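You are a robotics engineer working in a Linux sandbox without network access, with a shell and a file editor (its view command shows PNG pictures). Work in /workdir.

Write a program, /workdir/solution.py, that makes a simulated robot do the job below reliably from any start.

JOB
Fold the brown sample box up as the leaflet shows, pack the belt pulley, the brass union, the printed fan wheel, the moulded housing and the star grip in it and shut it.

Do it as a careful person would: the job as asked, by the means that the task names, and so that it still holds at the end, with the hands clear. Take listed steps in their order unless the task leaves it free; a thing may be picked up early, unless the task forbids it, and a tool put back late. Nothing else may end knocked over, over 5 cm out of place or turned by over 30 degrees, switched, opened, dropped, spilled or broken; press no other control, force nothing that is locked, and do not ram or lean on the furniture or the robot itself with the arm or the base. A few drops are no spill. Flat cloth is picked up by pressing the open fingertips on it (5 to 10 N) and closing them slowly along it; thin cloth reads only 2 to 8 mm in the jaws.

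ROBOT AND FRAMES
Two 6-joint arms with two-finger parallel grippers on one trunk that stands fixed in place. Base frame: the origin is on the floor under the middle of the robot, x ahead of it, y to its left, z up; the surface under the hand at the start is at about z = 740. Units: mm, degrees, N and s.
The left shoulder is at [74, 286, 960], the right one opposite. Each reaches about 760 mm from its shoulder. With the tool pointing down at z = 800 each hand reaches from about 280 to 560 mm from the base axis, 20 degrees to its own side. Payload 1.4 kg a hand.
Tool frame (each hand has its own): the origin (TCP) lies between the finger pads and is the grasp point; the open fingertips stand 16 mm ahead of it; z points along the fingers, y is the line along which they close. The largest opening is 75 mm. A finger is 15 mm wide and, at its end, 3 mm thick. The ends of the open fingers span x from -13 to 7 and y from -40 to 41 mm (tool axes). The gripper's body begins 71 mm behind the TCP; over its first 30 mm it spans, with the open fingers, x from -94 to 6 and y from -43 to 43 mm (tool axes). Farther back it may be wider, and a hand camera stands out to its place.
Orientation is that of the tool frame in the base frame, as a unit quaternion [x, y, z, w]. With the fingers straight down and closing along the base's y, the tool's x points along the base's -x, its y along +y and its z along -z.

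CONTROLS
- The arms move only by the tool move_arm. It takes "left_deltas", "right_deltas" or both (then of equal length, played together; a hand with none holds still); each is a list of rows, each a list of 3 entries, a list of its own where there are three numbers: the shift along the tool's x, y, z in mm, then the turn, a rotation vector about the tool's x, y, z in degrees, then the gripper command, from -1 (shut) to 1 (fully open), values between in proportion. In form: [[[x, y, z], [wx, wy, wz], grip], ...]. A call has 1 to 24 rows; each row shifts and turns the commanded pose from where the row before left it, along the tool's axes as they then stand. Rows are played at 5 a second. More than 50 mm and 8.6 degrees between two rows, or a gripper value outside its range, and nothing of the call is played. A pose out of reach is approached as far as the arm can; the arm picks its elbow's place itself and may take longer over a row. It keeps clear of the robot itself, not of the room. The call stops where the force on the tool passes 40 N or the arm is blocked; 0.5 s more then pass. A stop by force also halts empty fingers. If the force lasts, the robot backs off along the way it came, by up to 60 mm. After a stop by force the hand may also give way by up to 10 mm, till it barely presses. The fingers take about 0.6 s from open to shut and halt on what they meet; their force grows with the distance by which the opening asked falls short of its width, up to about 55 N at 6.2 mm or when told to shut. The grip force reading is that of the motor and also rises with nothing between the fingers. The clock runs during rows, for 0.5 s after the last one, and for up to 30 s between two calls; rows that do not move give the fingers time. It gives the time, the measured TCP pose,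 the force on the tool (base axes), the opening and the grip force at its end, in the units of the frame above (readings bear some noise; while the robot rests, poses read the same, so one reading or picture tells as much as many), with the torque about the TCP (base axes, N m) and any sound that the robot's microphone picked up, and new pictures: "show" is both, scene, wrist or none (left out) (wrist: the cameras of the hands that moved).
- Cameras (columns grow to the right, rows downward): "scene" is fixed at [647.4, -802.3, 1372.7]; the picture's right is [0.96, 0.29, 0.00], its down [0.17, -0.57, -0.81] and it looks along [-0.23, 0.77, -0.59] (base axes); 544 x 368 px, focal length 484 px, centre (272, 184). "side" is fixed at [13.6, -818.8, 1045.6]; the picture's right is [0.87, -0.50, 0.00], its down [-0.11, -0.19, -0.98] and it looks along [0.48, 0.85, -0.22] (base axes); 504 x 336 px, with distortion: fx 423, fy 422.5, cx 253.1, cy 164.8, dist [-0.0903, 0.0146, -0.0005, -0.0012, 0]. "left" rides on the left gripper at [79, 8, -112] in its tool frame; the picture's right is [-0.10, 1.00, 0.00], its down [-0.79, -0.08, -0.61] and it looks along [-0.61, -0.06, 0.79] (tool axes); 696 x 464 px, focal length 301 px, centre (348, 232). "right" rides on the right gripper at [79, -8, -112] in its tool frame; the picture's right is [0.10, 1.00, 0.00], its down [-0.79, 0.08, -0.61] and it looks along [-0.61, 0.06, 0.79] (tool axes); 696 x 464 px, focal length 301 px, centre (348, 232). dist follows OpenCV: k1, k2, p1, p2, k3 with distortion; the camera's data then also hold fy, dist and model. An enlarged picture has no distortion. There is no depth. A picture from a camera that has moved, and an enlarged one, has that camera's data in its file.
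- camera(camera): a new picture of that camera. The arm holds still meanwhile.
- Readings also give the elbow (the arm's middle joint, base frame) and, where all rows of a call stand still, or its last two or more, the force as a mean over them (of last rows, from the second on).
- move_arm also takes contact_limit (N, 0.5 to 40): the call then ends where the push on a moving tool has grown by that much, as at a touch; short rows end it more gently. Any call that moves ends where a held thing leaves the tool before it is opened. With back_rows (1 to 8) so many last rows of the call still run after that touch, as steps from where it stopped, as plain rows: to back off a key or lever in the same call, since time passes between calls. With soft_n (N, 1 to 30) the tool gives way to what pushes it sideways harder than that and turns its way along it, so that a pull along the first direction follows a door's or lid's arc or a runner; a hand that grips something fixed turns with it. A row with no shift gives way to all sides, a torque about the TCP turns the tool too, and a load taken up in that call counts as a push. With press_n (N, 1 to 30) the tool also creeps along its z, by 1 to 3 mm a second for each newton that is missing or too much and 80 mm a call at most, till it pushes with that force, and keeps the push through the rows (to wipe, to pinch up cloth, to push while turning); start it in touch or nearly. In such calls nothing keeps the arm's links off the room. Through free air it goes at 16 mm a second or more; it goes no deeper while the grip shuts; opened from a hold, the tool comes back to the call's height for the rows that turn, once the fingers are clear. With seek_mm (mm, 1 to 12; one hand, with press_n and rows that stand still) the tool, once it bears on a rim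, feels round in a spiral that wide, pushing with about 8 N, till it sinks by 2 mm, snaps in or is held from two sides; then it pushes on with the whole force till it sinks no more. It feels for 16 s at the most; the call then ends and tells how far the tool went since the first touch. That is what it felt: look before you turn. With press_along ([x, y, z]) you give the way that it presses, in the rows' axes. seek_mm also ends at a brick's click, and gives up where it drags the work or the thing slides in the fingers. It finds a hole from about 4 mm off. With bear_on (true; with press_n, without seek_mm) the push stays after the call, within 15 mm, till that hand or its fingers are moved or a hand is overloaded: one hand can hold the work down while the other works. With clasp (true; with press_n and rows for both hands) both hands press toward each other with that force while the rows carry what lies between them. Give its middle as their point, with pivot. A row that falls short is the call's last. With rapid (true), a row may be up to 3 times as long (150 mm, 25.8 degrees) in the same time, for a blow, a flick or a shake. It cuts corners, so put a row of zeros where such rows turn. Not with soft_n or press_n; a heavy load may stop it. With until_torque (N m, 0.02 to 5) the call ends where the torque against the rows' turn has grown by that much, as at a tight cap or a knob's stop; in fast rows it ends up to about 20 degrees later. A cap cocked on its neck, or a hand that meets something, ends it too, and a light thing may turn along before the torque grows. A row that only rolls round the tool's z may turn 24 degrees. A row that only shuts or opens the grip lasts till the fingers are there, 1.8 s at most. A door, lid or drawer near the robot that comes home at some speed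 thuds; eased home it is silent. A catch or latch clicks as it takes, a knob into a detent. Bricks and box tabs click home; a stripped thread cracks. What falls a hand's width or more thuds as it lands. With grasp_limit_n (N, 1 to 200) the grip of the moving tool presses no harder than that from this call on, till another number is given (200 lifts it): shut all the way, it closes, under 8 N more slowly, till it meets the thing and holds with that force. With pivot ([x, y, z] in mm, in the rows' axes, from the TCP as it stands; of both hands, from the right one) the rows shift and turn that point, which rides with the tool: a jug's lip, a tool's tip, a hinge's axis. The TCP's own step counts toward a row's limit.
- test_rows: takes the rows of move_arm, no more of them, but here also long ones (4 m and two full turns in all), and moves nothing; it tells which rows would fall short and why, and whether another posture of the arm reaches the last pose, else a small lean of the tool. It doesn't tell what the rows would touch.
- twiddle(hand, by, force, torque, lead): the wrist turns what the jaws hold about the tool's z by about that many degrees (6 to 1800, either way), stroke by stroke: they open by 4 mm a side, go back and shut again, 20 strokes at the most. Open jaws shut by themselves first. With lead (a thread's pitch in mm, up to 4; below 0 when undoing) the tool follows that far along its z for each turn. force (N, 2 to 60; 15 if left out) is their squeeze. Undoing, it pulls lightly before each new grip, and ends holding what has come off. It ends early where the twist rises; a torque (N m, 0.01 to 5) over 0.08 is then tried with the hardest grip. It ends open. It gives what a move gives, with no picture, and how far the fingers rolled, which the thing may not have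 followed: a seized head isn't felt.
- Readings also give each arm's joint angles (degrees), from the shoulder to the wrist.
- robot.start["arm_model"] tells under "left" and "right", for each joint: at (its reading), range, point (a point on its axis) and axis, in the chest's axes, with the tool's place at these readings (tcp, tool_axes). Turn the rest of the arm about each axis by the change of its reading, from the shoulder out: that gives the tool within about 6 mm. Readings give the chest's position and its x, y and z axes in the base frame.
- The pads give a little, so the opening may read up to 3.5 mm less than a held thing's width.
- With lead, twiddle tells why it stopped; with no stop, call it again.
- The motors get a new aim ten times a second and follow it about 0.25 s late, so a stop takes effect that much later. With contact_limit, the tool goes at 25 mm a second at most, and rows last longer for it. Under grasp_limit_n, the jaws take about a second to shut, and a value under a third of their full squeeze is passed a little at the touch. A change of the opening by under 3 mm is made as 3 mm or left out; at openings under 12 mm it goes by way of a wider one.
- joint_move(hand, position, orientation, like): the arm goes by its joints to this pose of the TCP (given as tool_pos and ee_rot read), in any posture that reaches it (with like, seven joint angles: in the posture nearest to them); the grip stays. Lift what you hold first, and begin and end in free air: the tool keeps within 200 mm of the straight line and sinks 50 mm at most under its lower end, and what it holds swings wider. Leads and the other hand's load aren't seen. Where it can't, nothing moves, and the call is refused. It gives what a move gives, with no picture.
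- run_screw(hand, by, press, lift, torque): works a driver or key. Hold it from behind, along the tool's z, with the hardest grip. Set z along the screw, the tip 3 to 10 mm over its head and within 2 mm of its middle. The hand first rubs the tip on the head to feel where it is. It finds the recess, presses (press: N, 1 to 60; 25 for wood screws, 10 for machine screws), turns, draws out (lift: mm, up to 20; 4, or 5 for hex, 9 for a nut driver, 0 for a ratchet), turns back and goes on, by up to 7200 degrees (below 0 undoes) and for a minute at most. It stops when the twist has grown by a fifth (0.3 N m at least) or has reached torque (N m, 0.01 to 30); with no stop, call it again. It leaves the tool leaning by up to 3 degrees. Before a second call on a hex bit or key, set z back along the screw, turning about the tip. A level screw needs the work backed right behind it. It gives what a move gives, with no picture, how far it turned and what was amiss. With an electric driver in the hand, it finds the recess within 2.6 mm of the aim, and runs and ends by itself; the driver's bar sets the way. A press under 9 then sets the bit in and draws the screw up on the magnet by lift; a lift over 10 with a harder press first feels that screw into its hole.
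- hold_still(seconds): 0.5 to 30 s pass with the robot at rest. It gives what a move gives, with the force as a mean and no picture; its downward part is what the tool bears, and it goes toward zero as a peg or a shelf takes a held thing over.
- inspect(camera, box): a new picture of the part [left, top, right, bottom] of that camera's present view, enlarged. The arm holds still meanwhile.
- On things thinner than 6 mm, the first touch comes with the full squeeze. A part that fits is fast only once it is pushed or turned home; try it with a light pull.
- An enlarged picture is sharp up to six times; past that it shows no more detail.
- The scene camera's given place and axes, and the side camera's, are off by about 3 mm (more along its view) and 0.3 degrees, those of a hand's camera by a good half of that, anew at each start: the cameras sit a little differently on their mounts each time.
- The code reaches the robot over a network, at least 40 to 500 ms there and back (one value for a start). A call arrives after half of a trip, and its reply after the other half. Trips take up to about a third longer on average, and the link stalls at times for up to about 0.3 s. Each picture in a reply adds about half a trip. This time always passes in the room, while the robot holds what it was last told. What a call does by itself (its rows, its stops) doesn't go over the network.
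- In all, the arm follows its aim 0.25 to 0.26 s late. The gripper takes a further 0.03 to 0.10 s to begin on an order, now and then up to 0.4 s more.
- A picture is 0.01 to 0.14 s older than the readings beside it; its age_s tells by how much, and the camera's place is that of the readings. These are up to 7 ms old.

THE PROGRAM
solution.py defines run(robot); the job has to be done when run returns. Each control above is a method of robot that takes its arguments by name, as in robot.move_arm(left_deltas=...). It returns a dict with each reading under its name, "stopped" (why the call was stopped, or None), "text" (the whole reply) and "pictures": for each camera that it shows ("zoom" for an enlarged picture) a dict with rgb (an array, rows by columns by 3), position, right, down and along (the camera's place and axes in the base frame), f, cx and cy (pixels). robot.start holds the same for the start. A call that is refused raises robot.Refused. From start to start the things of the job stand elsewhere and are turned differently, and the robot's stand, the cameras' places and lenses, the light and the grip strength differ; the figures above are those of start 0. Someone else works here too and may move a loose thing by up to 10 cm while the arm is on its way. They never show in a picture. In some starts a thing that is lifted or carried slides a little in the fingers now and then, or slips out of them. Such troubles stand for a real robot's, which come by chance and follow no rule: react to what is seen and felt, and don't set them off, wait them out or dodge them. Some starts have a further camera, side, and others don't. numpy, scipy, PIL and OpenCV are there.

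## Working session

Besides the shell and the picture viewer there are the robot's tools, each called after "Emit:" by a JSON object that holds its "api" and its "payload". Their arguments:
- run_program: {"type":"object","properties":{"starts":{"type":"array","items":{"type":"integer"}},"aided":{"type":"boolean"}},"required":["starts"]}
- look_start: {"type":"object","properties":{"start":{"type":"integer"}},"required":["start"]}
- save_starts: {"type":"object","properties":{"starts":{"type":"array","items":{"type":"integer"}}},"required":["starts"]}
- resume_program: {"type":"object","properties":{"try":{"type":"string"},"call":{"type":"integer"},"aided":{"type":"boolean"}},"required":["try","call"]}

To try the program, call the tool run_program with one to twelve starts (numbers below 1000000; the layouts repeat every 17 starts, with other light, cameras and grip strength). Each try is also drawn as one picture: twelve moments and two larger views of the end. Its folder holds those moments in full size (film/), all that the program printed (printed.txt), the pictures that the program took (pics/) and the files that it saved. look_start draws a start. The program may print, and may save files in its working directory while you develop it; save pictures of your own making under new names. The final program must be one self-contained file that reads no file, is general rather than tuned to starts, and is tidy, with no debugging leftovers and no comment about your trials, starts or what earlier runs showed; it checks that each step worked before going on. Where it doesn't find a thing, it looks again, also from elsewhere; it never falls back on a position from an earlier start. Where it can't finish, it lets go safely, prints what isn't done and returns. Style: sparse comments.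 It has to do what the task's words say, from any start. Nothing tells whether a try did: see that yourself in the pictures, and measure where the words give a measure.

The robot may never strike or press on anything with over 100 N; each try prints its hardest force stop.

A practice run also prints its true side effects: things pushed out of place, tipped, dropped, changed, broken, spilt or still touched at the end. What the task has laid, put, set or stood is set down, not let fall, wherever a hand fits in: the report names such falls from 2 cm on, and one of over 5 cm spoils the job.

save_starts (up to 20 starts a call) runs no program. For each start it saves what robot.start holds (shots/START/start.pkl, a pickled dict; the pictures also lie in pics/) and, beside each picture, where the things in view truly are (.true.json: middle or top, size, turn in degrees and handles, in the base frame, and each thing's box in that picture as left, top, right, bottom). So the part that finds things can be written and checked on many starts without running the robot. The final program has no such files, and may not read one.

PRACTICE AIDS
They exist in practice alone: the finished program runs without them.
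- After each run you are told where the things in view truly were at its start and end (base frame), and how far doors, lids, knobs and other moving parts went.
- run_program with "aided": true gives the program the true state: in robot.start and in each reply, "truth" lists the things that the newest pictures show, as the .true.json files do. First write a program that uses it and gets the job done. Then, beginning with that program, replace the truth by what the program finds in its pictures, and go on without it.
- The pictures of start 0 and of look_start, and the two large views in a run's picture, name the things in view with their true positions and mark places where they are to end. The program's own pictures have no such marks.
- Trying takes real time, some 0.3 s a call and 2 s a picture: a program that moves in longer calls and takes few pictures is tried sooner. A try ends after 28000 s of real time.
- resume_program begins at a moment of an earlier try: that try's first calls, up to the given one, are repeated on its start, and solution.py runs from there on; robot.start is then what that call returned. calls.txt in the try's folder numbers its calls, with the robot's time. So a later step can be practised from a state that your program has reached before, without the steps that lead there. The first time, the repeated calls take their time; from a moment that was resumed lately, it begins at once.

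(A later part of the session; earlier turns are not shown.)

```bash
cd /workdir && for d in runs/090_* runs/093_*; do echo $d; grep -E "^[0-9]+ (flat|nudged|looked|seen|rest \||l64|lead)" $d/log.txt | sed -n '/lead/,$p' | cut -c1-120; done | head -190
```

```text
runs/090_start3400
175 lead 10 -11 0 | 185 59 13 | F 2 -5 -4 w 22 | dB 18 -5 1 35 | 160.5 79.7
176 flat | 187 57 11 | F -2 -2 -14 w 21 | dB 18 -5 1 35 | 172.0 79.8
182 lead 2 15 0 | 188 -61 13 | F -0 7 -4 w 22 | dB 18 -5 -0 35 | 172.0 157.4
183 flat | 188 -59 12 | F 2 3 -15 w 22 | dB 18 -5 -0 35 | 172.0 172.0
186 rest | dB -2 -6 -0 0 | 83.8 80.2 36.4 -0.2 65.5
187 seen 82 80 | dB 0 -3 -0 0 | 83.8 80.2
238 seen  | dB -0 -4 -1 0 |
240 nudged | 148 78 85 | F 0 -1 -1 w 0 | dB 0 -3 0 0 | 112.3 110.3 29.7 -0.7 65.4
242 looked | 91 105 98 | F 1 1 -0 w 75 | dB -1 -3 0 0 | 103.6 100.0 29.5
248 l64 -3 -9 -7 | -33 85 48 | F -1 -0 -14 w 0 | dB -2 -4 -1 0 | (29.5) 69.6 65.1 103.4 (99.8)
263 seen 89 90 | dB 0 -3 -0 0 | (29.5) 95.5
runs/090_start3401
174 lead 8 5 0 | 186 55 19 | F 9 -6 -6 w 22 | dB 7 -1 1 34 | 146.1 79.8
175 flat | 187 52 12 | F -1 -1 -15 w 22 | dB 7 -1 1 34 | 172.0 79.7
181 lead 11 12 0 | 185 -62 14 | F 2 6 -6 w 22 | dB 7 -2 0 34 | 172.0 153.7
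182 flat | 186 -60 10 | F 3 4 -15 w 22 | dB 7 -2 0 34 | 172.0 172.0
185 rest | dB -6 3 0 0 | 83.8 79.8 35.5 -0.4 64.5
186 seen 82 77 | dB -5 2 0 0 | 83.8 79.8
240 seen  | dB -7 0 0 0 |
242 nudged | 154 74 86 | F 1 -2 -0 w 0 | dB -7 0 0 0 | 112.0 109.2 27.9 -0.9 64.5
244 looked | 94 104 98 | F 1 0 1 w 75 | dB -8 2 0 0 | 103.6 98.8 28.1
250 l64 -3 -5 -2 | -31 81 48 | F 2 -0 -15 w 0 | dB -9 -1 -1 0 | (28.1) 65.8 64.2 103.3 (98.6)
265 seen 87 91 | dB -6 1 0 0 | (28.1) 94.5
runs/090_start3402
190 lead 2 -27 0 | 187 74 9 | F -1 -8 -3 w 22 | dB 20 -6 -1 34 | 77.3 80.9
191 flat | 187 73 6 | F 2 -5 -15 w 22 | dB 20 -7 -1 34 | 73.7 80.7
197 lead 2 43 0 | 187 -81 11 | F 12 12 -6 w 22 | dB 15 -5 -1 33 | 76.6 81.2
203 lead 1 14 0 | 186 -64 14 | F 3 7 -4 w 23 | dB 6 10 -6 32 | 75.5 153.2
204 flat | 187 -62 10 | F -1 2 -15 w 22 | dB 6 10 -6 32 | 75.2 172.0
207 rest | dB -14 -7 -2 0 | 45.3 80.2 37.4 0.1 64.3
209 seen 48 82 | dB 6 -2 -0 0 | 45.3 80.2
228 lead -5 -5 0 | 190 59 21 | F 2 -6 -3 w 22 | dB 18 -6 -0 34 | 136.2 80.4
229 flat | 191 53 11 | F 0 -1 -13 w 22 | dB 18 -6 -0 34 | 172.0 80.5
235 lead 10 -52 0 | 185 -56 13 | F 4 1 -1 w 22 | dB 16 -4 -1 33 | 172.0 91.6
241 lead 10 -50 0 | 185 -57 15 | F 2 0 -2 w 22 | dB 16 -4 -1 33 | 172.0 93.0
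247 lead 11 -52 0 | 183 -57 16 | F 3 1 -1 w 22 | dB 16 -4 -1 33 | 172.0 94.2
249 flat | 186 -79 9 | F -1 5 -16 w 22 | dB 16 -5 -1 33 | 172.0 116.6
253 rest | dB -6 3 -1 0 | 83.8 79.2 32.8 -1.3 64.2
254 seen 81 77 | dB 6 -3 -1 0 | 83.8 79.2
323 seen  | dB 5 -2 0 0 |
325 nudged | 158 76 83 | F 2 -1 -1 w 0 | dB 6 -2 0 0 | 103.8 110.2 25.0 -1.4 64.2
327 looked | 95 102 101 | F 2 -1 0 w 75 | dB 6 -3 -0 0 | 103.6 99.0 27.9
333 l64 -0 -6 -3 | -32 86 47 | F 0 -0 -15 w 0 | dB 6 -3 -0 0 | (27.9) 66.5 64.0 103.4 (98.8)
347 seen 87 92 | dB 6 -3 -0 0 | (27.9) 94.0
runs/090_start3403
180 lead -4 -4 0 | 189 58 20 | F 1 -5 -4 w 22 | dB 18 -4 0 34 | 141.3 79.7
181 flat | 190 54 11 | F 2 -2 -13 w 21 | dB 18 -4 0 34 | 172.0 79.6
187 lead 7 17 0 | 186 -64 13 | F 4 8 -4 w 23 | dB 18 -4 0 34 | 172.0 154.1
188 flat | 187 -61 10 | F -1 2 -15 w 22 | dB 18 -4 0 34 | 172.0 172.0
191 rest | dB 1 -2 -1 0 | 83.7 79.9 34.2 -0.4 64.3
192 seen 82 76 | dB 4 -2 -0 0 | 83.7 79.9
237 seen  | dB 4 -2 -0 0 |
239 nudged | 156 72 85 | F 1 -1 -1 w 0 | dB 4 -2 -0 0 | 103.7 110.5 26.8 -1.2 64.2
241 looked | 94 101 98 | F 1 1 -0 w 74 | dB 3 -1 -0 0 | 103.5 99.4 27.8
247 l64 -0 -5 -2 | -32 84 48 | F 1 -0 -17 w 0 | dB 3 -2 -0 0 | (27.8) 65.1 63.9 103.3 (99.3)
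260 seen 88 90 | dB 4 -1 -0 0 | (27.8) 95.4
runs/090_start3404
163 lead -5 -8 0 | 190 59 18 | F -1 -4 -3 w 23 | dB 11 5 0 34 | 147.7 79.6
164 flat | 191 56 12 | F -1 -1 -15 w 22 | dB 11 5 0 34 | 172.0 79.9
170 lead 14 5 0 | 184 -60 14 | F 3 6 -4 w 22 | dB 11 4 0 34 | 172.0 153.3
171 flat | 185 -58 10 | F 2 3 -14 w 22 | dB 11 4 0 34 | 172.0 172.0
174 rest | dB -5 5 2 0 | 83.7 80.8 34.3 0.7 64.4
175 seen 81 78 | dB -2 5 1 0 | 83.7 80.8
220 seen  | dB -3 4 0 0 |
222 nudged | 154 76 87 | F 2 -2 -0 w 0 | dB -3 4 0 0 | 113.8 110.3 27.9 0.2 64.3
224 looked | 94 105 100 | F 1 0 0 w 75 | dB -3 4 1 0 | 103.6 98.5 28.2
230 l64 -5 -8 -6 | -32 86 49 | F -0 -1 -14 w 0 | dB -5 4 0 0 | (28.2) 67.8 64.0 103.3 (98.3)
245 seen 89 92 | dB -4 4 1 0 | (28.2) 95.2
runs/090_start3405
181 lead 1 -3 0 | 188 59 20 | F 2 -5 -5 w 22 | dB 33 3 -0 34 | 140.3 79.7
182 flat | 189 53 10 | F -1 -2 -14 w 22 | dB 33 3 -0 34 | 172.0 79.7
188 lead -0 10 0 | 189 -62 14 | F 2 6 -3 w 22 | dB 32 3 -0 34 | 172.0 148.3
189 flat | 190 -58 8 | F 3 4 -14 w 22 | dB 32 3 -0 34 | 172.0 172.0
192 rest | dB 18 3 1 0 | 83.8 80.6 36.1 -0.0 65.0
193 seen 82 78 | dB 19 3 0 0 | 83.8 80.6
254 seen  | dB 17 2 0 0 |
256 nudged | 153 76 85 | F 1 -1 -1 w 0 | dB 18 3 0 0 | 115.2 110.1 28.1 -1.1 64.9
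258 looked | 95 102 99 | F -1 0 -1 w 75 | dB 18 3 -0 0 | 103.6 98.8 28.1
264 l64 -0 -5 -6 | -32 86 48 | F -0 -2 -16 w 0 | dB 17 2 -0 0 | (28.1) 68.3 64.7 103.4 (98.6)
280 seen 86 93 | dB 20 2 -0 0 | (28.1) 95.5
runs/090_start3406
176 lead 2 -3 0 | 187 59 19 | F 0 -5 -3 w 23 | dB 9 -5 0 35 | 144.2 80.1
177 flat | 189 55 12 | F -2 -2 -14 w 22 | dB 9 -5 0 35 | 172.0 80.0
183 lead 9 10 0 | 186 -62 14 | F 2 7 -5 w 22 | dB 9 -5 0 35 | 172.0 155.8
184 flat | 186 -60 11 | F -1 3 -15 w 21 | dB 9 -5 0 35 | 172.0 172.0
187 rest | dB -5 -2 -1 0 | 83.8 80.4 35.5 -0.5 66.1
188 seen 81 77 | dB -5 -2 -0 0 | 83.8 80.4
235 seen  | dB -8 -2 -1 0 |
237 nudged | 154 75 87 | F 1 -0 0 w 0 | dB -8 -2 0 0 | 113.1 111.7 27.9 -1.1 66.1
239 looked | 94 104 99 | F 0 0 0 w 75 | dB -8 -2 0 0 | 103.6 100.0 28.6
245 l64 -0 -0 -2 | -33 86 48 | F 2 0 -15 w 0 | dB -9 -3 -1 0 | (28.6) 65.2 65.8 103.4 (99.8)
258 seen 89 90 | dB -7 -1 -1 0 | (28.6) 95.1
runs/090_start3407
163 lead 3 -3 0 | 187 57 17 | F -7 -3 -5 w 22 | dB 7 8 1 34 | 152.3 80.1
164 flat | 187 55 13 | F 2 -4 -16 w 21 | dB 7 8 1 34 | 172.0 80.0
170 lead 14 17 0 | 184 -63 11 | F 3 7 -3 w 23 | dB 7 7 1 34 | 172.0 160.9
171 flat | 186 -61 10 | F 1 2 -14 w 22 | dB 7 7 1 34 | 172.0 172.0
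174 rest | dB -7 8 1 0 | 83.7 80.1 34.9 -0.5 64.2
175 seen 81 77 | dB -6 9 1 0 | 83.7 80.1
223 seen  | dB -7 9 1 0 |
225 nudged | 155 73 86 | F 1 -1 -2 w 0 | dB -7 10 1 0 | 103.8 109.7 26.7 -1.2 64.2
227 looked | 93 102 98 | F -1 1 -1 w 75 | dB -8 10 1 0 | 103.5 99.9 28.1
233 l64 -3 -9 -6 | -34 83 49 | F 1 -1 -16 w 0 | dB -7 5 0 0 | (28.1) 68.1 63.9 103.3 (99.7)
248 seen 96 92 | dB -13 10 1 0 | (28.1) 95.5
runs/090_start3408
171 lead 0 -3 0 | 188 56 18 | F 13 -8 -5 w 22 | dB 28 1 -0 34 | 143.8 80.1
172 flat | 189 51 11 | F -3 -1 -13 w 22 | dB 28 1 -0 34 | 172.0 80.0
178 lead 6 11 0 | 187 -62 13 | F 13 9 -4 w 22 | dB 27 1 -0 34 | 172.0 153.9
179 flat | 188 -59 8 | F 7 6 -14 w 22 | dB 27 1 -0 34 | 172.0 172.0
182 rest | dB 11 6 1 0 | 83.8 80.4 35.7 -0.0 64.8
183 seen 82 77 | dB 13 3 0 0 | 83.8 80.4
229 seen  | dB 12 3 0 0 |
231 nudged | 153 73 87 | F 2 -1 -0 w 0 | dB 12 3 0 0 | 105.3 107.3 27.2 -0.9 64.8
233 looked | 94 102 99 | F 1 -0 -0 w 75 | dB 11 2 0 0 | 103.5 99.4 27.6
239 l64 -1 -3 -2 | -34 84 48 | F -1 -1 -15 w 0 | dB 11 2 -0 0 | (27.6) 64.9 64.5 103.4 (99.2)
254 seen 87 92 | dB 14 3 -0 0 | (27.6) 95.5
runs/090_start3409
171 lead 2 -11 0 | 186 52 15 | F 6 -7 -2 w 22 | dB 23 4 0 34 | 165.2 79.1
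172 flat | 186 44 13 | F -1 -1 -15 w 22 | dB 23 4 0 34 | 172.0 79.1
178 lead 2 6 0 | 188 -59 18 | F -3 4 -4 w 23 | dB 23 4 0 34 | 172.0 142.1
179 flat | 189 -54 9 | F 2 3 -14 w 22 | dB 23 4 0 34 | 172.0 172.0
182 rest | dB 9 3 0 0 | 83.8 80.0 35.9 -0.3 65.0
183 seen 81 77 | dB 8 1 -0 0 | 83.8 80.0
232 seen  | dB 6 2 -0 0 |
234 nudged | 154 77 84 | F 2 -2 -0 w 0 | dB 6 2 -0 0 | 114.6 109.4 29.2 -0.9 64.9
236 looked | 94 103 98 | F 0 0 -1 w 75 | dB 5 1 0 0 | 103.6 99.2 29.0
242 l64 0 -4 -4 | -31 86 49 | F -1 -0 -16 w 0 | dB 4 0 -1 0 | (29.0) 66.0 64.7 103.4 (99.0)
257 seen 88 91 | dB 6 2 -0 0 | (29.0) 95.4
runs/090_start3410
185 lead -1 -6 0 | 189 60 19 | F -0 -5 -4 w 22 | dB -1 2 -1 34 | 144.6 80.2
186 flat | 189 56 12 | F 2 -3 -14 w 22 | dB -1 2 -1 34 | 172.0 79.9
192 lead -1 13 0 | 190 -61 15 | F 1 6 -4 w 22 | dB -0 1 -1 34 | 172.0 153.8
193 flat | 190 -60 12 | F 2 3 -15 w 22 | dB -0 1 -1 34 | 172.0 172.0
196 rest | dB -22 -2 0 0 | 83.8 80.2 35.8 -0.0 65.6
197 seen 82 78 | dB -12 1 -0 0 | 83.8 80.2
246 seen  | dB -13 1 -0 0 |
248 nudged | 155 76 89 | F 1 -2 -1 w 0 | dB -12 2 -0 0 | 104.0 109.8 28.1 -1.0 65.5
250 looked | 93 103 98 | F 0 0 -0 w 75 | dB -12 2 -0 0 | 103.5 99.3 28.3
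256 l64 2 -2 -1 | -33 87 49 | F 1 -0 -16 w 0 | dB -15 1 -1 0 | (28.3) 63.0 65.2 103.3 (99.1)
269 seen 88 90 | dB -12 3 -0 0 | (28.3) 95.2
runs/090_start3411
171 lead -4 -11 0 | 190 61 16 | F -2 -6 -4 w 22 | dB 28 -3 1 35 | 151.4 79.3
172 flat | 191 57 9 | F 1 -3 -13 w 22 | dB 28 -3 1 35 | 172.0 78.7
178 lead 1 7 0 | 188 -59 17 | F 3 6 -3 w 22 | dB 27 -4 1 35 | 172.0 149.6
179 flat | 189 -56 11 | F 1 3 -15 w 22 | dB 27 -4 1 35 | 172.0 172.0
182 rest | dB 14 -4 -0 0 | 83.8 80.0 36.1 -0.4 65.7
183 seen 80 77 | dB 13 -2 -0 0 | 83.8 80.0
231 seen  | dB 13 -2 -1 0 |
233 nudged | 153 76 83 | F 1 -1 -1 w 0 | dB 13 -1 -1 0 | 112.3 109.6 26.7 -1.0 65.7
235 looked | 93 103 98 | F -1 0 -1 w 75 | dB 12 -2 -0 0 | 103.6 99.8 28.6
241 l64 -2 -7 -6 | -33 86 46 | F 2 -1 -15 w 0 | dB 11 -3 -1 0 | (28.6) 68.6 65.4 103.4 (99.6)
257 seen 89 90 | dB 12 -2 -1 0 | (28.6) 95.5
runs/093_start3402
194 lead 0 -10 0 | 188 59 17 | F 2 -6 -4 w 23 | dB 20 -3 0 34 | 148.8 79.8
196 flat | 190 56 11 | F 2 -3 -15 w 22 | dB 20 -3 0 34 | 172.0 79.6
207 lead 7 4 0 | 186 -61 18 | F -0 5 -3 w 22 | dB 20 -2 -1 34 | 172.0 143.8
209 flat | 187 -56 10 | F 2 4 -13 w 22 | dB 20 -2 -1 34 | 172.0 172.0
214 rest | dB 3 -2 0 0 | 83.7 80.0 34.6 -0.3 63.8
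215 seen 81 78 | dB 5 -3 -0 0 | 83.7 80.0
runs/093_start3417
182 lead 3 -1 0 | 187 58 21 | F 2 -4 -5 w 23 | dB 12 -4 -0 34 | 135.9 79.6
184 flat | 188 51 9 | F -0 -1 -12 w 22 | dB 12 -4 -0 34 | 172.0 79.5
195 lead 7 4 0 | 186 -59 17 | F 3 5 -5 w 22 | dB 12 -4 -0 34 | 172.0 146.4
197 flat | 187 -55 10 | F 1 4 -14 w 22 | dB 12 -4 -0 34 | 172.0 172.0
202 rest | dB -3 -2 -1 0 | 83.8 79.6 34.7 -0.4 64.7
203 seen 80 76 | dB 1 -4 -0 0 | 83.8 79.6
runs/093_start6001
184 lead -3 -13 0 | 189 61 17 | F -1 -6 -4 w 22 | dB 13 -1 -1 35 | 139.0 79.9
186 flat | 190 56 9 | F -0 -3 -16 w 22 | dB 13 -1 -1 35 | 172.0 80.1
197 lead 10 6 0 | 185 -61 16 | F 0 4 -3 w 22 | dB 13 -2 -1 35 | 172.0 149.6
199 flat | 186 -57 11 | F 1 4 -13 w 22 | dB 13 -2 -1 35 | 172.0 172.0
204 rest | dB 1 -4 0 0 | 83.8 80.4 34.8 -0.4 65.0
205 seen 80 78 | dB 2 -4 0 0 | 83.8 80.4
runs/093_start6002
187 lead -1 -6 0 | 189 59 17 | F 2 -5 -3 w 23 | dB 6 1 0 34 | 150.0 79.9
189 flat | 189 56 12 | F 3 -2 -14 w 22 | dB 6 1 0 34 | 172.0 79.5
200 lead 2 3 0 | 188 -59 17 | F 8 6 -4 w 22 | dB 6 2 0 34 | 172.0 147.4
202 flat | 189 -55 11 | F 1 3 -13 w 21 | dB 6 2 0 34 | 172.0 172.0
207 rest | dB -11 2 0 0 | 83.8 79.9 36.3 -0.3 65.4
208 seen 80 77 | dB -8 2 1 0 | 83.8 79.9
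runs/093_start6003
187 lead 10 -32 0 | 186 76 4 | F 3 -10 -3 w 22 | dB 19 -6 1 33 | 76.7 80.4
189 flat | 187 74 6 | F -0 -5 -14 w 22 | dB 19 -6 1 33 | 74.4 80.5
200 lead -1 37 0 | 186 -78 7 | F 2 9 -4 w 22 | dB 12 -2 -0 32 | 76.3 79.4
211 lead 10 -62 0 | 184 -56 10 | F 5 1 -0 w 22 | dB 8 -13 -3 30 | 46.0 45.4
222 lead 10 -65 0 | 184 -56 12 | F 1 0 -0 w 22 | dB 8 -13 -3 30 | 45.3 45.4
225 flat | 185 -52 8 | F -2 1 -13 w 22 | dB 8 -13 -3 31 | 45.2 45.4
230 rest | dB 3 -17 -0 0 | 44.0 45.4 34.9 0.4 64.1
257 lead 2 -17 0 | 185 72 5 | F 3 -8 -2 w 22 | dB 23 -7 -1 33 | 73.3 81.1
```

```bash
cd /workdir && sed -n 1,335p src/c_see.py
```

```text
# ---------------------------------------------------------------- seeing

def tints(pic, blur=.6):
    """The picture with its colour cast taken out, and where it shows card (1) or the green table (-1)."""
    rgb = cv2.GaussianBlur(pic['rgb'].astype(np.float32), (0, 0), blur)
    green = rgb[..., 1] - rgb[..., ::2].mean(2) > .11 * (rgb.mean(2) + 10)
    if green.sum() > 3000:
        gain = A([136, 180, 165]) / np.median(rgb[green], 0)
        rgb *= gain / gain.mean()
    r, g, b = (rgb / (rgb.mean(2, keepdims=True) + 10)).transpose(2, 0, 1)
    card, table = (r - g > .06) & (r - b > .22), (r - g < -.1) & (2 * g - r - b > .15) & (rgb[..., 1] > 42)
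    return rgb, np.ascontiguousarray(card - table.astype(np.float32))


def project(pic, P):
    return P[..., :2] / np.maximum(P[..., 2:], 5) * pic['f'] + [pic['cx'] - .5, pic['cy'] - .5]


def sample(image, m):
    m = m.astype(np.float32)
    return cv2.remap(image, m[..., 0], m[..., 1], cv2.INTER_LINEAR, borderValue=np.nan)


def fingertip(pic, guess):
    """The pixel where a finger's outline has narrowed to 8 px."""
    u, v = np.round(guess).astype(int)
    patch = pic['rgb'][v - 16:v + 16, u - 20:u + 21].mean(2)
    lo, hi = np.percentile(patch, [4, 70])
    dark = cv2.resize(patch, None, fx=4, fy=4) < (lo + hi) / 2
    width = dark.sum(1) / 4
    i = np.argmax(width >= 8)
    if hi < 2 * lo + 20 or width[:8].any() or not 0 < i < 110:
        return None
    rows = np.arange(i - 4, i + 5)
    column = np.nonzero(dark[rows])[1].mean()
    row = np.polyval(np.polyfit(width[rows], rows, 1), 8)
    return A([u - 20, v - 16]) + (A([column, row]) - 1.5) / 4


def agrees(votes):
    return votes[0].sum() > 15 + 3 * votes[1].sum()


class View:
    """One hand camera picture with the joint angles at which it was taken."""

    def __init__(self, k, pic, tool, q, width):
        self.k, self.pic, self.q = k, pic, q
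        self.mount = inv(tool) @ hand(pic['position'], pic['along'], pic['right'], (0, 0, 0))
        self.rgb, self.kind = tints(pic)
        self.red = self.rgb[..., 0] - self.rgb[..., 1]
        self.gripper, points = np.zeros(self.kind.shape, np.uint8), finger_points(width + .1)
        body = list(itertools.product((-94, 6), (-43, 43), (-66, -95)))
        for solid in [body] + [points[(points[:, 1] * s > 0) & (points[:, 2] < 8)] for s in (1, -1)]:
            outline = project(pic, at(inv(self.mount), solid))
            cv2.fillConvexPoly(self.gripper, cv2.convexHull(np.round(outline).astype(np.int32)), 1)
        self.kind[self.gripper > 0] = 0

    def silhouette(self, C, F):
        mask = np.zeros(self.kind.shape, np.uint8)
        for name, (_, rim) in PANELS.items():
            P = at(C @ F[name], rim)
            if P[:, 2].max() > 20:
                m = project(self.pic, P)
                cv2.fillPoly(mask, [np.round(np.clip(m, -2e4, 2e4) * 8).astype(np.int32)], 1, shift=3)
        return mask


class World:
    """Kalman filter over both arms' errors (base, joints, camera mount), the box's pose and its creases."""
    ARM = {'left': 0, 'right': 18}
    BOX = 36
    FLAP = {name: 42 + i for i, name in enumerate(FLAPS)}

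    def __init__(self, table):
        arm = [8, 5, 1.5, .2, .4, .01, .8, .5, .6, 2.5, 2.5, 2.5, 1.2, 1.2, 3, .15, .15, .15]
        self.x = np.zeros(42 + len(FLAPS))
        for k, i in self.ARM.items():
            self.x[i:i + 9] = [-2, 0, -.4, .17 * SIGN[k], -.95, 0, 0, .5, -.25]
        self.x[self.BOX + 2] = table
        self.P = np.diag(A(arm * 2 + [30, 30, .3, .01, .01, 10] + [.05] * len(FLAPS)) ** 2)
        self.last = {}
        self.play = dict.fromkeys(FLAPS, 0)

    def base(self, k, x):
        origin = pose(None, (60, 300 * SIGN[k], 960))
        return origin @ twist(x[self.ARM[k]:]) @ inv(origin)

    def tool(self, k, q, x=None):
        x = self.x if x is None else x
        i = self.ARM[k]
        return self.base(k, x) @ fk(k, q + x[i + 6:i + 12])

    def joints(self, k, M):
        i = self.ARM[k]
        q = ik(k, inv(self.base(k, self.x)) @ M)[0] - self.x[i + 6:i + 12]
        return q - sag(k, q)

    def camera(self, view, x=None):
        x = self.x if x is None else x
        return self.tool(view.k, view.q, x) @ view.mount @ twist(x[self.ARM[view.k] + 12:])

    def box(self, x=None):
        b = (self.x if x is None else x)[self.BOX:]
        return pose(rot(Z, b[5]) @ rot(Y, b[4]) @ rot(X, b[3]), b[:3])

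    def angles(self, x=None):
        return dict(zip(FLAPS, (self.x if x is None else x)[42:]))

    def angle(self, name):
        return self.x[self.FLAP[name]]

    def rim(self):
        """Points on the flaps' edges, in the base frame."""
        F = folded(self.angles())
        return np.vstack([at(self.box() @ F[name], RIM[RIM_FLAP == i]) for i, name in enumerate(FLAPS)])

    def reset(self, i, value, spread):
        self.x[i] = value
        self.P[i], self.P[:, i] = 0, 0
        self.P[i, i] = spread ** 2

    def expect(self, name, value, spread):
        self.reset(self.FLAP[name], value, spread)
        self.play[name] = 1.5 * spread

    def place(self, B):
        self.x[self.BOX:self.BOX + 2] = B[:2, 3]
        self.x[self.BOX + 5] = np.degrees(np.arctan2(B[1, 0], B[0, 0]))

    def loosen(self, mm, deg):
        for j, spread in ((0, mm), (1, mm), (5, deg)):
            self.P[self.BOX + j, self.BOX + j] += spread ** 2

    def fit_mount(self, view):
        s, i = SIGN[view.k], self.ARM[view.k] + 12
        for mark in ([5, -38.9 * s, 14], [5.05, 39.4 * s, 14]):
            def pixel(d):
                return project(view.pic, at(inv(view.mount @ twist(d)), mark))
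            d = self.x[i:i + 6]
            seen = fingertip(view.pic, pixel(d))
            if seen is not None:
                H = np.zeros((2, len(self.x)))
                H[:, i:i + 6] = A([pixel(d + e * .01) - pixel(d) for e in np.eye(6)]).T / .01
                S, miss = H @ self.P @ H.T + np.eye(2) * .3, seen - pixel(d)
                if miss @ np.linalg.solve(S, miss) < 14:
                    K = self.P @ H.T @ np.linalg.inv(S)
                    self.x, self.P = self.x + K @ miss, self.P - K @ H @ self.P

    def outline(self, view, x):
        """Points on the box's outline: pixels, outward normals, and how they move with x and with camera play."""
        def seen_from(y):
            return inv(self.camera(view, y)) @ self.box(y)
        C, F = seen_from(x), folded(self.angles(x))
        M = A([C @ F[n] for n in FLAPS])[RIM_FLAP]
        R = M[:, :3, :3]
        P, along, out = (np.einsum('nij,nj->ni', R, v) for v in (RIM, RIM_ALONG, RIM_OUT))
        P += M[:, :3, 3]
        across = np.cross(P, along)
        across /= np.linalg.norm(across, axis=1)[:, None]
        across *= np.sign((across * out).sum(1))[:, None]
        rise = abs((across * R[:, :, 2]).sum(1))
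        P += across * (HALF_CARD * np.where(RIM_CREASE, 1, rise * np.where((P * out).sum(1) < 0, .2, 1)))[:, None]
        m = project(view.pic, P)
        normal = across[:, :2] / np.linalg.norm(across[:, :2], axis=1)[:, None]
        mask = view.silhouette(C, F).astype(np.float32)
        px = view.pic['f'] / np.maximum(P[:, 2], 5)
        beyond = sample(mask, m[:, None] + normal[:, None] * (A([2, 4])[None] + .6 * px[:, None])[..., None])
        keep = (P[:, 2] > 25) & (beyond.sum(1) == 0)
        P, m, normal, px, flap = P[keep], m[keep], normal[keep], px[keep], RIM_FLAP[keep]
        grad = np.c_[normal, -(normal * P[:, :2]).sum(1) / P[:, 2]] * px[:, None]
        play = np.c_[grad, np.radians(np.cross(P, grad))]
        J = np.zeros((len(P), len(x)))
        for j in [*range(self.ARM[view.k], self.ARM[view.k] + 18), *range(self.BOX, self.BOX + 6)]:
            D = seen_from(x + np.eye(len(x))[j] * .01) @ inv(C)
            J[:, j] = play @ np.r_[D[:3, 3], turn_of(D)] / .01
        for i, name in enumerate(FLAPS):
            rows = flap == i
            while name != 'floor':
                axis, point = (C @ F[name])[:3, :3] @ CREASES[name][0], at(C @ F[name], CREASES[name][1])
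                J[rows, self.FLAP[name]] = play[rows] @ np.r_[np.radians(np.cross(point, axis)), axis]
                name = PANELS[name][0]
        return m, normal, px, np.c_[J, play], flap

    @staticmethod
    def edges(view, m, normal, reach):
        """How far along each normal the picture turns from card to table."""
        ts = np.arange(-reach.max() - 3, reach.max() + 3.1, .5)
        S = m[:, None] + normal[:, None] * ts[None, :, None]
        kind, red = sample(view.kind, S), sample(view.red, S)
        fall = np.nan_to_num(red[:, 4:-8] - red[:, 8:-4])
        far = abs(ts[6:-6]) / reach[:, None]
        score = np.where((kind[:, :-12] > .4) & (kind[:, 12:] < -.4) & (far <= 1), fall * (1 - .3 * far), 0)
        k = score.argmax(1)
        window = red[np.arange(len(k))[:, None], k[:, None] + np.arange(13)]
        share = np.clip((window - window[:, -1:]) / (window[:, :1] - window[:, -1:] + 1e-6), 0, 1)
        return np.nan_to_num(ts[k] + .5 * (share.sum(1) - .5)), score.max(1) > 4

    def fit(self, view, spread, start):
        """Fits the outline. Gives the state, its covariance, and for each flap the points for and against."""
        n = len(self.x)
        prior = np.zeros((n + 6, n + 6))
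        prior[:n, :n], prior[n:, n:] = spread, np.diag(A([.3, .3, .3, .05, .05, .05]) ** 2)
        know, d, P = np.linalg.inv(prior), np.r_[start, np.zeros(6)], prior
        for shrink in (1, .6, .35, .2, .1, .05, 0, 0):
            m, normal, px, J, flap = self.outline(view, self.x + d[:n])
            if len(m) < 10:
                return self.x, self.P, np.zeros((2, len(FLAPS)), int)
            m += normal * (J[:, n:] @ d[n:])[:, None]
            reach = np.clip(3 * np.sqrt((J @ (shrink ** 2 * prior + (shrink < 1) * P) * J).sum(1)), 3, 45)
            off, found = self.edges(view, m, normal, reach)
            noise, step = .4 + (.45 * px) ** 2, np.zeros(n + 6)
            for soft in (reach / 2, reach / 4, reach / 6):
                miss = off - J @ step
                w = found / noise / (1 + (miss / np.maximum(soft, .5 + .15 * px)) ** 2) ** 2
                P = np.linalg.inv(know + J.T @ (J * w[:, None]))
                step = P @ (J.T @ (w * off) - know @ d)
            d += step
        good = found & (abs(off - J @ step) < .8 + .4 * px)
        inside, outside = (sample(view.kind, (m + normal * (J @ step + s * (1.5 + px))[:, None])[None])[0] for s in (-1, 1))
        bad = (inside < -.6) | (outside > .6)
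        votes = A([np.bincount(flap[rows], minlength=len(FLAPS)) for rows in (good, bad & ~good)])
        return self.x + d[:n], (P + P.T)[:n, :n] / 2, votes

    def update(self, view):
        """Takes a picture in, looking farther afield if it disagrees. Gives each flap's points for and against."""
        i, n = self.ARM[view.k] + 6, len(self.x)
        moved = np.minimum(abs(view.q - self.last.get(view.k, view.q)), 60)
        self.P[range(i, i + 6), range(i, i + 6)] += A([.03, .03, .03, .08, .08, .08]) ** 2 * moved / 30
        self.last[view.k] = view.q
        loose = np.zeros(n)
        loose[self.BOX:] = [8, 8, 0, 0, 0, 3] + [self.play[name] for name in FLAPS]
        chance, best = np.random.default_rng(0), None
        for attempt in range(7):
            spread = self.P + np.diag(loose ** 2) * min(attempt, 2) ** 2 / 2
            x, P, votes = self.fit(view, spread, chance.normal(0, 1.2 * loose) * (attempt > 2))
            score = votes[0].sum() - votes[1].sum() - 6 * (attempt > 0)
            if best is None or score > best[0]:
                best = score, x, P, votes
            if best[3][1].sum() < 3 + .05 * best[3][0].sum():
                break
        _, x, P, votes = best
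        if agrees(votes):
            self.x, self.P = x, P
        return votes

    def refold(self, views, *names):
        """Searches these creases' angles anew, and takes them if the card is covered much better."""
        shots = [(view, inv(self.camera(view)) @ self.box()) for view in views]

        def cover(angles):
            F = folded({**self.angles(), **dict(zip(names, angles))})
            return sum(cv2.sumElems(view.kind * view.silhouette(C, F))[0] for view, C in shots)
        best = max(itertools.product(range(0, 109, 6), repeat=len(names)), key=cover)
        if cover(best) - cover(()) > 900:
            for name, angle in zip(names, best):
                self.expect(name, angle, 4)


def camera_pose(pic):
    return hand(pic['position'], pic['along'], pic['right'], (0, 0, 0))


def search_box(shots, angles, guess, mm, deg):
    """The box's pose near the guess that best covers the card in the (picture, camera pose) pairs."""
    F, P = folded(angles), []
    for name, (_, rim) in PANELS.items():
        grid = np.mgrid[-170:290:17, -136:140:17].reshape(2, -1).T.astype(float)
        inside = [p for p in grid if cv2.pointPolygonTest(rim[:, :2].astype(np.float32), tuple(p), False) > 0]
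        P += [at(F[name], [*p, HALF_CARD]) for p in inside]
    maps = [(tints(pic, .8)[1], pic, inv(C)) for pic, C in shots]
    for count in (13, 4, 4):
        shifts = np.stack(np.meshgrid(*[np.linspace(-mm, mm, 2 * count + 1)] * 2, [0]), -1).reshape(-1, 1, 3)
        best = -np.inf, guess
        for turn in np.linspace(-deg, deg, count + 1 + count % 2):
            B = guess @ pose(rot(Z, turn))
            Q = at(B, P) + shifts
            score = sum(np.nan_to_num(sample(kind, project(pic, at(C, Q)))).mean(1) for kind, pic, C in maps)
            best = max(best, (score.max(), pose(None, shifts[score.argmax(), 0]) @ B), key=lambda pair: pair[0])
        guess, mm, deg = best[1], 1.5 * mm / count, 2.5 * deg / count
    return guess


def footprint(pic, C, pixels, heights):
    """The outline that a thing showing these pixels can have at both heights."""
    rays = np.c_[(pixels + .5 - [pic['cx'], pic['cy']]) / pic['f'], np.ones(len(pixels))] @ C[:3, :3].T
    if rays[:, 2].max() > -.3:
        return None
    cuts = [cv2.convexHull((C[:2, 3] + rays[:, :2] * (z - C[2, 3]) / rays[:, 2:]).astype(np.float32)) for z in heights]
    area, shared = cv2.intersectConvexConvex(*cuts)
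    return shared[:, 0] if area > 250 else None


def blobs(view, C, level, mask):
    """The patches of the mask that are seen whole: their pixels, their footprint and its length."""
    mask = cv2.morphologyEx(mask.astype(np.uint8), cv2.MORPH_CLOSE, np.ones((3, 3), np.uint8))
    mask = cv2.morphologyEx(mask, cv2.MORPH_OPEN, cv2.getStructuringElement(cv2.MORPH_ELLIPSE, (7, 7)))
    _, labels, boxes, _ = cv2.connectedComponentsWithStats(mask)
    for i in np.flatnonzero(boxes[1:, 4] > 200) + 1:
        patch = labels == i
        if not (patch[[0, -1]].any() or patch[:, [0, -1]].any() or view.gripper[patch].any()):
            part = footprint(view.pic, C, np.argwhere(patch)[:, ::-1], (level + 2, level + 16))
            if part is not None and min(cv2.minAreaRect(part)[1]) > 14:
                yield patch, part, cdist(part, part).max()


def find_parts(view, C, level, box, on_card):
    """Outlines, in the base frame, of the small things on the table and, if asked, on the card."""
    rgb, kind = tints(view.pic, .8)
    r, g, b = rgb.transpose(2, 0, 1)
    box = cv2.dilate(box, np.ones((9, 9))) > 0
    card = box & (kind > 0)
    yellow = g - b - (np.median((g - b)[card] / (r - b)[card]) if card.sum() > 500 else .53) * (r - b)
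    warm, blue = r - b > .24 * (r + 5), b - r > .3 * (b + 5)
    other = (kind > -1) & ~(box & warm & (abs(yellow) < 9))
    found, huddled = list(blobs(view, C, level, other)), other & box & on_card
    for patch, _, length in found:
        huddled |= patch & (54 < length < 130)
    for colour in (warm & (yellow > 0), warm & (yellow < 0), blue, ~warm & ~blue):
        found += blobs(view, C, level, huddled & colour)
    parts = []
    for patch, part, length in found:
        if length < 54 and (on_card or box[patch].mean() < .6) and is_new(part, parts):
            parts.append(part)
    return parts


def middle(part):
    return A(cv2.minAreaRect(part)[0])


def is_new(part, parts):
    return all(np.linalg.norm(middle(part) - middle(other)) > 22 for other in parts)
```

```bash
cd /workdir && for d in runs/093_start{3402,3417,6001,6002,6004}; do echo $d; sed -n '/# wings/,$p' $d/log.txt | grep -v CLASH | grep -E "rocked \||open|track|flat" | cut -c1-120; done; echo; sed -n '/# wings/,$p' runs/093_start6003/log.txt | grep -v CLASH | sed -n '/^257/,$p' | cut -c1-120
```

```text
runs/093_start3402
183 rocked | 191 91 23 | F 11 -3 -2 w 2 | dB 20 0 -1 33 | 79.1 79.0 34.5 -1.8 63.9
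185 open | 188 111 11 | F 9 -2 -1 w 50 | dB 20 -3 0 34 | 39.0 79.8
188 track 0 0 0 | 188 91 23 | F 1 -7 0 w 23 | dB 20 -3 0 34 | 77.5 80.2
190 track 0 -5 2 | 188 89 22 | F 4 -8 -2 w 23 | dB 20 -3 0 34 | 83.1 79.8
192 track -0 -4 2 | 188 79 21 | F 1 -6 -4 w 23 | dB 20 -3 0 34 | 114.5 79.8
194 track -0 -4 6 | 188 70 14 | F 2 -6 -4 w 23 | dB 20 -3 0 34 | 148.8 79.8
196 flat | 190 56 11 | F 2 -3 -15 w 22 | dB 20 -3 0 34 | 172.0 79.6
198 open | 186 -107 10 | F 1 0 0 w 50 | dB 20 -2 -1 34 | 172.0 45.7
201 track 2 -3 2 | 186 -88 21 | F 1 7 2 w 23 | dB 20 -2 -1 34 | 172.0 90.7
203 track 2 0 3 | 186 -84 21 | F -0 6 -0 w 22 | dB 20 -2 -1 34 | 172.0 101.3
205 track 2 3 3 | 186 -79 20 | F 2 6 -3 w 22 | dB 20 -2 -1 34 | 172.0 115.6
207 track 2 5 5 | 186 -71 14 | F -0 5 -3 w 22 | dB 20 -2 -1 34 | 172.0 143.8
209 flat | 187 -56 10 | F 2 4 -13 w 22 | dB 20 -2 -1 34 | 172.0 172.0
runs/093_start3417
171 rocked | 192 91 24 | F 2 -2 0 w 2 | dB 11 -2 -0 34 | 78.7 78.5 34.2 -0.6 64.8
173 open | 187 110 11 | F 2 -2 -0 w 50 | dB 12 -4 -0 34 | 38.7 79.6
176 track 1 4 -4 | 187 87 27 | F 2 -6 1 w 23 | dB 12 -5 -0 34 | 85.2 80.7
178 track 1 -0 -0 | 187 84 24 | F 2 -5 -1 w 23 | dB 12 -4 -0 34 | 93.3 79.7
180 track 1 -2 -0 | 187 78 23 | F -9 -1 -3 w 23 | dB 12 -4 -0 34 | 109.0 79.7
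182 track 1 -2 2 | 187 68 17 | F 2 -4 -5 w 23 | dB 12 -4 -0 34 | 135.9 79.6
184 flat | 188 51 9 | F -0 -1 -12 w 22 | dB 12 -4 -0 34 | 172.0 79.5
186 open | 185 -109 10 | F 6 3 -1 w 50 | dB 12 -4 -0 34 | 172.0 45.6
189 track 2 -3 1 | 186 -88 22 | F -4 4 3 w 23 | dB 12 -4 -0 34 | 172.0 89.7
191 track 2 0 2 | 186 -84 21 | F 3 6 -1 w 23 | dB 12 -4 -0 34 | 172.0 100.9
193 track 2 4 2 | 186 -79 21 | F 1 5 -2 w 23 | dB 12 -4 -0 34 | 172.0 115.4
195 track 2 4 6 | 186 -70 14 | F 3 5 -5 w 22 | dB 12 -4 -0 34 | 172.0 146.4
197 flat | 187 -55 10 | F 1 4 -14 w 22 | dB 12 -4 -0 34 | 172.0 172.0
runs/093_start6001
173 rocked | 192 88 20 | F -2 -1 2 w 2 | dB 13 -0 -2 34 | 79.2 79.3 34.7 -0.7 65.1
175 open | 189 108 10 | F 10 -4 -1 w 50 | dB 13 -1 -1 35 | 40.6 79.8
178 track -1 2 -2 | 189 89 25 | F 7 -9 0 w 22 | dB 13 -2 -1 35 | 78.2 81.6
180 track -1 -4 4 | 189 87 20 | F -3 -6 -1 w 22 | dB 13 -1 -1 35 | 82.9 79.9
182 track -1 -9 4 | 189 84 19 | F -0 -6 -4 w 22 | dB 13 -1 -1 35 | 94.7 79.9
184 track -1 -6 6 | 189 72 14 | F -1 -6 -4 w 22 | dB 13 -1 -1 35 | 139.0 79.9
186 flat | 190 56 9 | F -0 -3 -16 w 22 | dB 13 -1 -1 35 | 172.0 80.1
188 open | 184 -107 7 | F 4 1 1 w 50 | dB 13 -2 -1 35 | 172.0 46.3
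191 track 3 -2 2 | 185 -89 21 | F -1 5 1 w 23 | dB 13 -1 -1 35 | 172.0 88.0
193 track 3 2 4 | 185 -85 20 | F 11 9 -1 w 23 | dB 13 -2 -1 35 | 172.0 100.0
195 track 3 4 4 | 185 -79 19 | F 3 7 -2 w 23 | dB 13 -2 -1 35 | 172.0 119.3
197 track 3 5 7 | 185 -71 13 | F 0 4 -3 w 22 | dB 13 -2 -1 35 | 172.0 149.6
199 flat | 186 -57 11 | F 1 4 -13 w 22 | dB 13 -2 -1 35 | 172.0 172.0
runs/093_start6002
176 rocked | 193 91 22 | F 4 -2 -0 w 2 | dB 5 5 0 33 | 79.1 79.1 34.3 -1.8 65.5
178 open | 189 110 10 | F -8 0 -1 w 50 | dB 6 1 0 34 | 40.0 79.9
181 track -0 -0 0 | 188 91 22 | F -1 -6 1 w 23 | dB 6 1 0 34 | 78.9 80.5
183 track -0 -1 1 | 188 85 22 | F -4 -6 -1 w 23 | dB 6 1 0 34 | 96.8 79.9
185 track -0 -2 3 | 188 77 20 | F 1 -5 -3 w 23 | dB 6 1 0 34 | 120.6 79.9
187 track -1 -3 6 | 189 70 14 | F 2 -5 -3 w 23 | dB 6 1 0 34 | 150.0 79.9
189 flat | 189 56 12 | F 3 -2 -14 w 22 | dB 6 1 0 34 | 172.0 79.5
191 open | 188 -108 12 | F 3 2 -0 w 50 | dB 6 2 0 34 | 172.0 45.9
194 track 1 -3 0 | 187 -88 23 | F 1 6 1 w 22 | dB 6 2 0 34 | 172.0 89.3
196 track 1 -0 1 | 187 -83 22 | F 2 7 -2 w 22 | dB 6 2 0 34 | 172.0 102.2
198 track 1 4 1 | 187 -79 22 | F 0 5 -2 w 22 | dB 6 2 0 34 | 172.0 115.0
200 track 0 3 6 | 188 -69 14 | F 8 6 -4 w 22 | dB 6 2 0 34 | 172.0 147.4
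202 flat | 189 -55 11 | F 1 3 -13 w 21 | dB 6 2 0 34 | 172.0 172.0
runs/093_start6004
182 rocked | 190 92 21 | F 6 -4 0 w 2 | dB 17 0 -0 33 | 79.2 78.7 34.6 -1.7 64.9
184 open | 188 111 11 | F 1 -1 -1 w 50 | dB 18 -1 -0 35 | 40.4 79.0
187 track 0 -1 -1 | 188 92 23 | F -3 -6 1 w 22 | dB 19 -1 -0 35 | 79.6 79.7
189 track 0 -1 2 | 188 85 22 | F 1 -7 -2 w 22 | dB 19 -1 -0 35 | 103.9 79.0
191 track -0 -3 3 | 188 78 20 | F 1 -6 -3 w 22 | dB 19 -1 -0 35 | 124.0 79.0
193 track -0 -5 7 | 188 71 12 | F 3 -5 -4 w 22 | dB 19 -1 -0 35 | 154.1 79.0
195 flat | 189 58 11 | F 1 -3 -14 w 22 | dB 19 -1 -0 35 | 172.0 79.0
197 open | 186 -109 6 | F -2 0 1 w 50 | dB 18 -1 -0 35 | 172.0 45.2
200 track 2 -1 2 | 186 -90 20 | F -2 5 2 w 22 | dB 18 -1 -0 35 | 172.0 84.3
202 track 1 3 3 | 187 -86 21 | F 2 7 -1 w 22 | dB 18 -1 -0 35 | 172.0 94.7
204 track 1 4 4 | 187 -80 19 | F 12 9 -4 w 22 | dB 18 -1 -0 35 | 172.0 115.3
206 track 1 5 7 | 187 -71 13 | F 3 6 -4 w 22 | dB 18 -1 -0 35 | 172.0 147.7
208 flat | 188 -57 10 | F -1 2 -14 w 21 | dB 18 -1 -0 35 | 172.0 172.0

257 track 4 -16 17 | 184 82 3 | F 3 -8 -2 w 22 | dB 23 -7 -1 33 | 73.3 81.1
257 lead 2 -17 0 | 185 72 5 | F 3 -8 -2 w 22 | dB 23 -7 -1 33 | 73.3 81.1
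259 flat | 186 71 6 | F 2 -6 -14 w 22 | dB 23 -8 -1 33 | 73.3 81.2
261 open | 187 -113 9 | F 4 2 1 w 50 | dB 20 -15 -1 30 | 60.6 54.2
264 track -3 4 -4 | 191 -95 26 | F 2 8 0 w 23 | dB 24 -7 0 33 | 79.2 69.2
266 track -3 11 4 | 191 -95 19 | F 2 9 -1 w 23 | dB 23 -7 0 32 | 78.9 73.0
268 track 1 19 12 | 187 -94 11 | F 1 11 -2 w 23 | dB 22 -6 -1 32 | 77.3 78.7
270 track 3 27 16 | 185 -93 3 | F 3 11 -4 w 23 | dB 21 -6 -1 32 | 76.8 79.8
270 lead -2 50 0 | 186 -83 5 | F 3 11 -4 w 23 | dB 21 -6 -1 32 | 76.8 79.8
272 open | 191 -111 15 | F -6 -0 1 w 50 | dB 16 -18 -4 30 | 47.2 37.0
275 track 0 -41 -12 | 188 -51 35 | F -1 0 -0 w 22 | dB 16 -18 -4 30 | 47.2 37.0
277 track 6 -20 -5 | 182 -64 28 | F 0 0 -0 w 22 | dB 16 -18 -4 30 | 47.1 37.0
279 track 5 -10 5 | 183 -65 18 | F 3 2 -1 w 22 | dB 16 -18 -4 30 | 47.1 37.0
281 track 4 2 14 | 184 -68 6 | F 4 1 -1 w 22 | dB 17 -18 -4 31 | 46.8 37.0
281 lead 12 -55 0 | 184 -58 9 | F 4 1 -1 w 22 | dB 17 -18 -4 31 | 46.8 37.0
283 open | 188 -106 13 | F 3 1 -1 w 50 | dB 17 -18 -4 31 | 46.8 37.0
286 track 1 -40 -12 | 187 -51 35 | F 1 0 1 w 22 | dB 17 -18 -4 31 | 46.8 37.0
288 track 6 -20 -3 | 182 -63 27 | F -1 -1 1 w 22 | dB 17 -18 -4 31 | 46.8 37.0
290 track 5 -11 6 | 183 -64 17 | F 4 1 -1 w 22 | dB 17 -18 -4 31 | 46.8 37.0
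292 track 2 2 14 | 186 -68 6 | F -9 -3 0 w 22 | dB 17 -18 -4 32 | 46.9 37.0
292 lead 11 -56 0 | 186 -57 9 | F -9 -3 0 w 22 | dB 17 -18 -4 32 | 46.9 37.0
295 flat | 184 -54 9 | F 0 2 -13 w 21 | dB 17 -18 -4 31 | 46.6 37.0
298 rocked back | 154 86 89 | F -3 2 -1 w 2 | dB 14 -13 0 0 | 77.7 37.1 33.7 1.9 64.0
300 rest | dB 13 -15 0 0 | 45.6 37.1 34.4 0.3 64.0
  look 301 left [75 29] [ 0. -0. -0.]
  look 301 right [78 28] [ 0.  0. -0.]
FAILED 301 the box is not as expected ['overlook', 'arrive', 'check']
  look 308 left [211   5] [-8.4 11.4  0.2]
309 recovered 354 -20 2 87 85 94 26 0 69 90 85 88 82 91 86 88 44 | dB 3 -3 0 0 |
319 pinched | 161 103 78 | F -1 -1 -0 w 2 | dB 9 -2 -1 1 | 43.4 36.3 32.3 3.2 63.9
321 rocked | 192 91 27 | F -4 0 -1 w 2 | dB 21 -3 -1 31 | 79.6 79.5 32.3 -1.8 63.9
323 open | 187 108 11 | F 3 -1 -1 w 50 | dB 22 -3 0 32 | 45.6 79.9
326 track 1 2 -1 | 187 90 24 | F -1 -6 1 w 23 | dB 22 -4 -1 32 | 80.8 80.8
328 track 1 -5 2 | 187 89 21 | F -3 -5 -1 w 23 | dB 22 -3 -1 32 | 84.4 80.0
330 track 1 -6 3 | 187 81 20 | F 12 -10 -3 w 22 | dB 22 -3 -1 32 | 112.1 79.9
332 track 1 -5 7 | 187 71 13 | F 3 -6 -4 w 22 | dB 22 -3 -1 32 | 152.4 79.9
332 lead 3 -11 0 | 187 60 16 | F 3 -6 -4 w 22 | dB 22 -3 -1 32 | 152.4 79.9
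334 flat | 188 58 11 | F -0 -3 -14 w 22 | dB 22 -3 -1 32 | 172.0 79.8
336 open | 188 -107 9 | F 11 3 -1 w 50 | dB 22 -3 -1 32 | 172.0 47.0
339 track 0 -1 2 | 188 -90 21 | F -1 5 1 w 23 | dB 22 -3 -1 32 | 172.0 86.7
341 track 0 2 2 | 188 -85 21 | F 2 6 -1 w 23 | dB 22 -3 -1 32 | 172.0 101.1
343 track 0 4 3 | 188 -80 20 | F 7 8 -3 w 23 | dB 22 -3 -1 32 | 172.0 119.3
345 track -0 6 5 | 188 -72 14 | F -0 6 -4 w 23 | dB 22 -3 -1 32 | 172.0 146.9
345 lead 1 9 0 | 188 -62 18 | F -0 6 -4 w 23 | dB 22 -3 -1 32 | 172.0 146.9
347 flat | 189 -58 11 | F 2 3 -14 w 22 | dB 22 -3 -1 32 | 172.0 172.0
350 rocked back | 155 92 86 | F -2 1 -1 w 2 | dB 8 -2 0 1 | 80.1 80.2 32.3 2.9 63.9
352 rest | dB 8 -2 0 0 | 83.7 80.2 32.4 0.1 63.9
353 seen 80 77 | dB 4 -2 0 0 | 83.7 80.2
```

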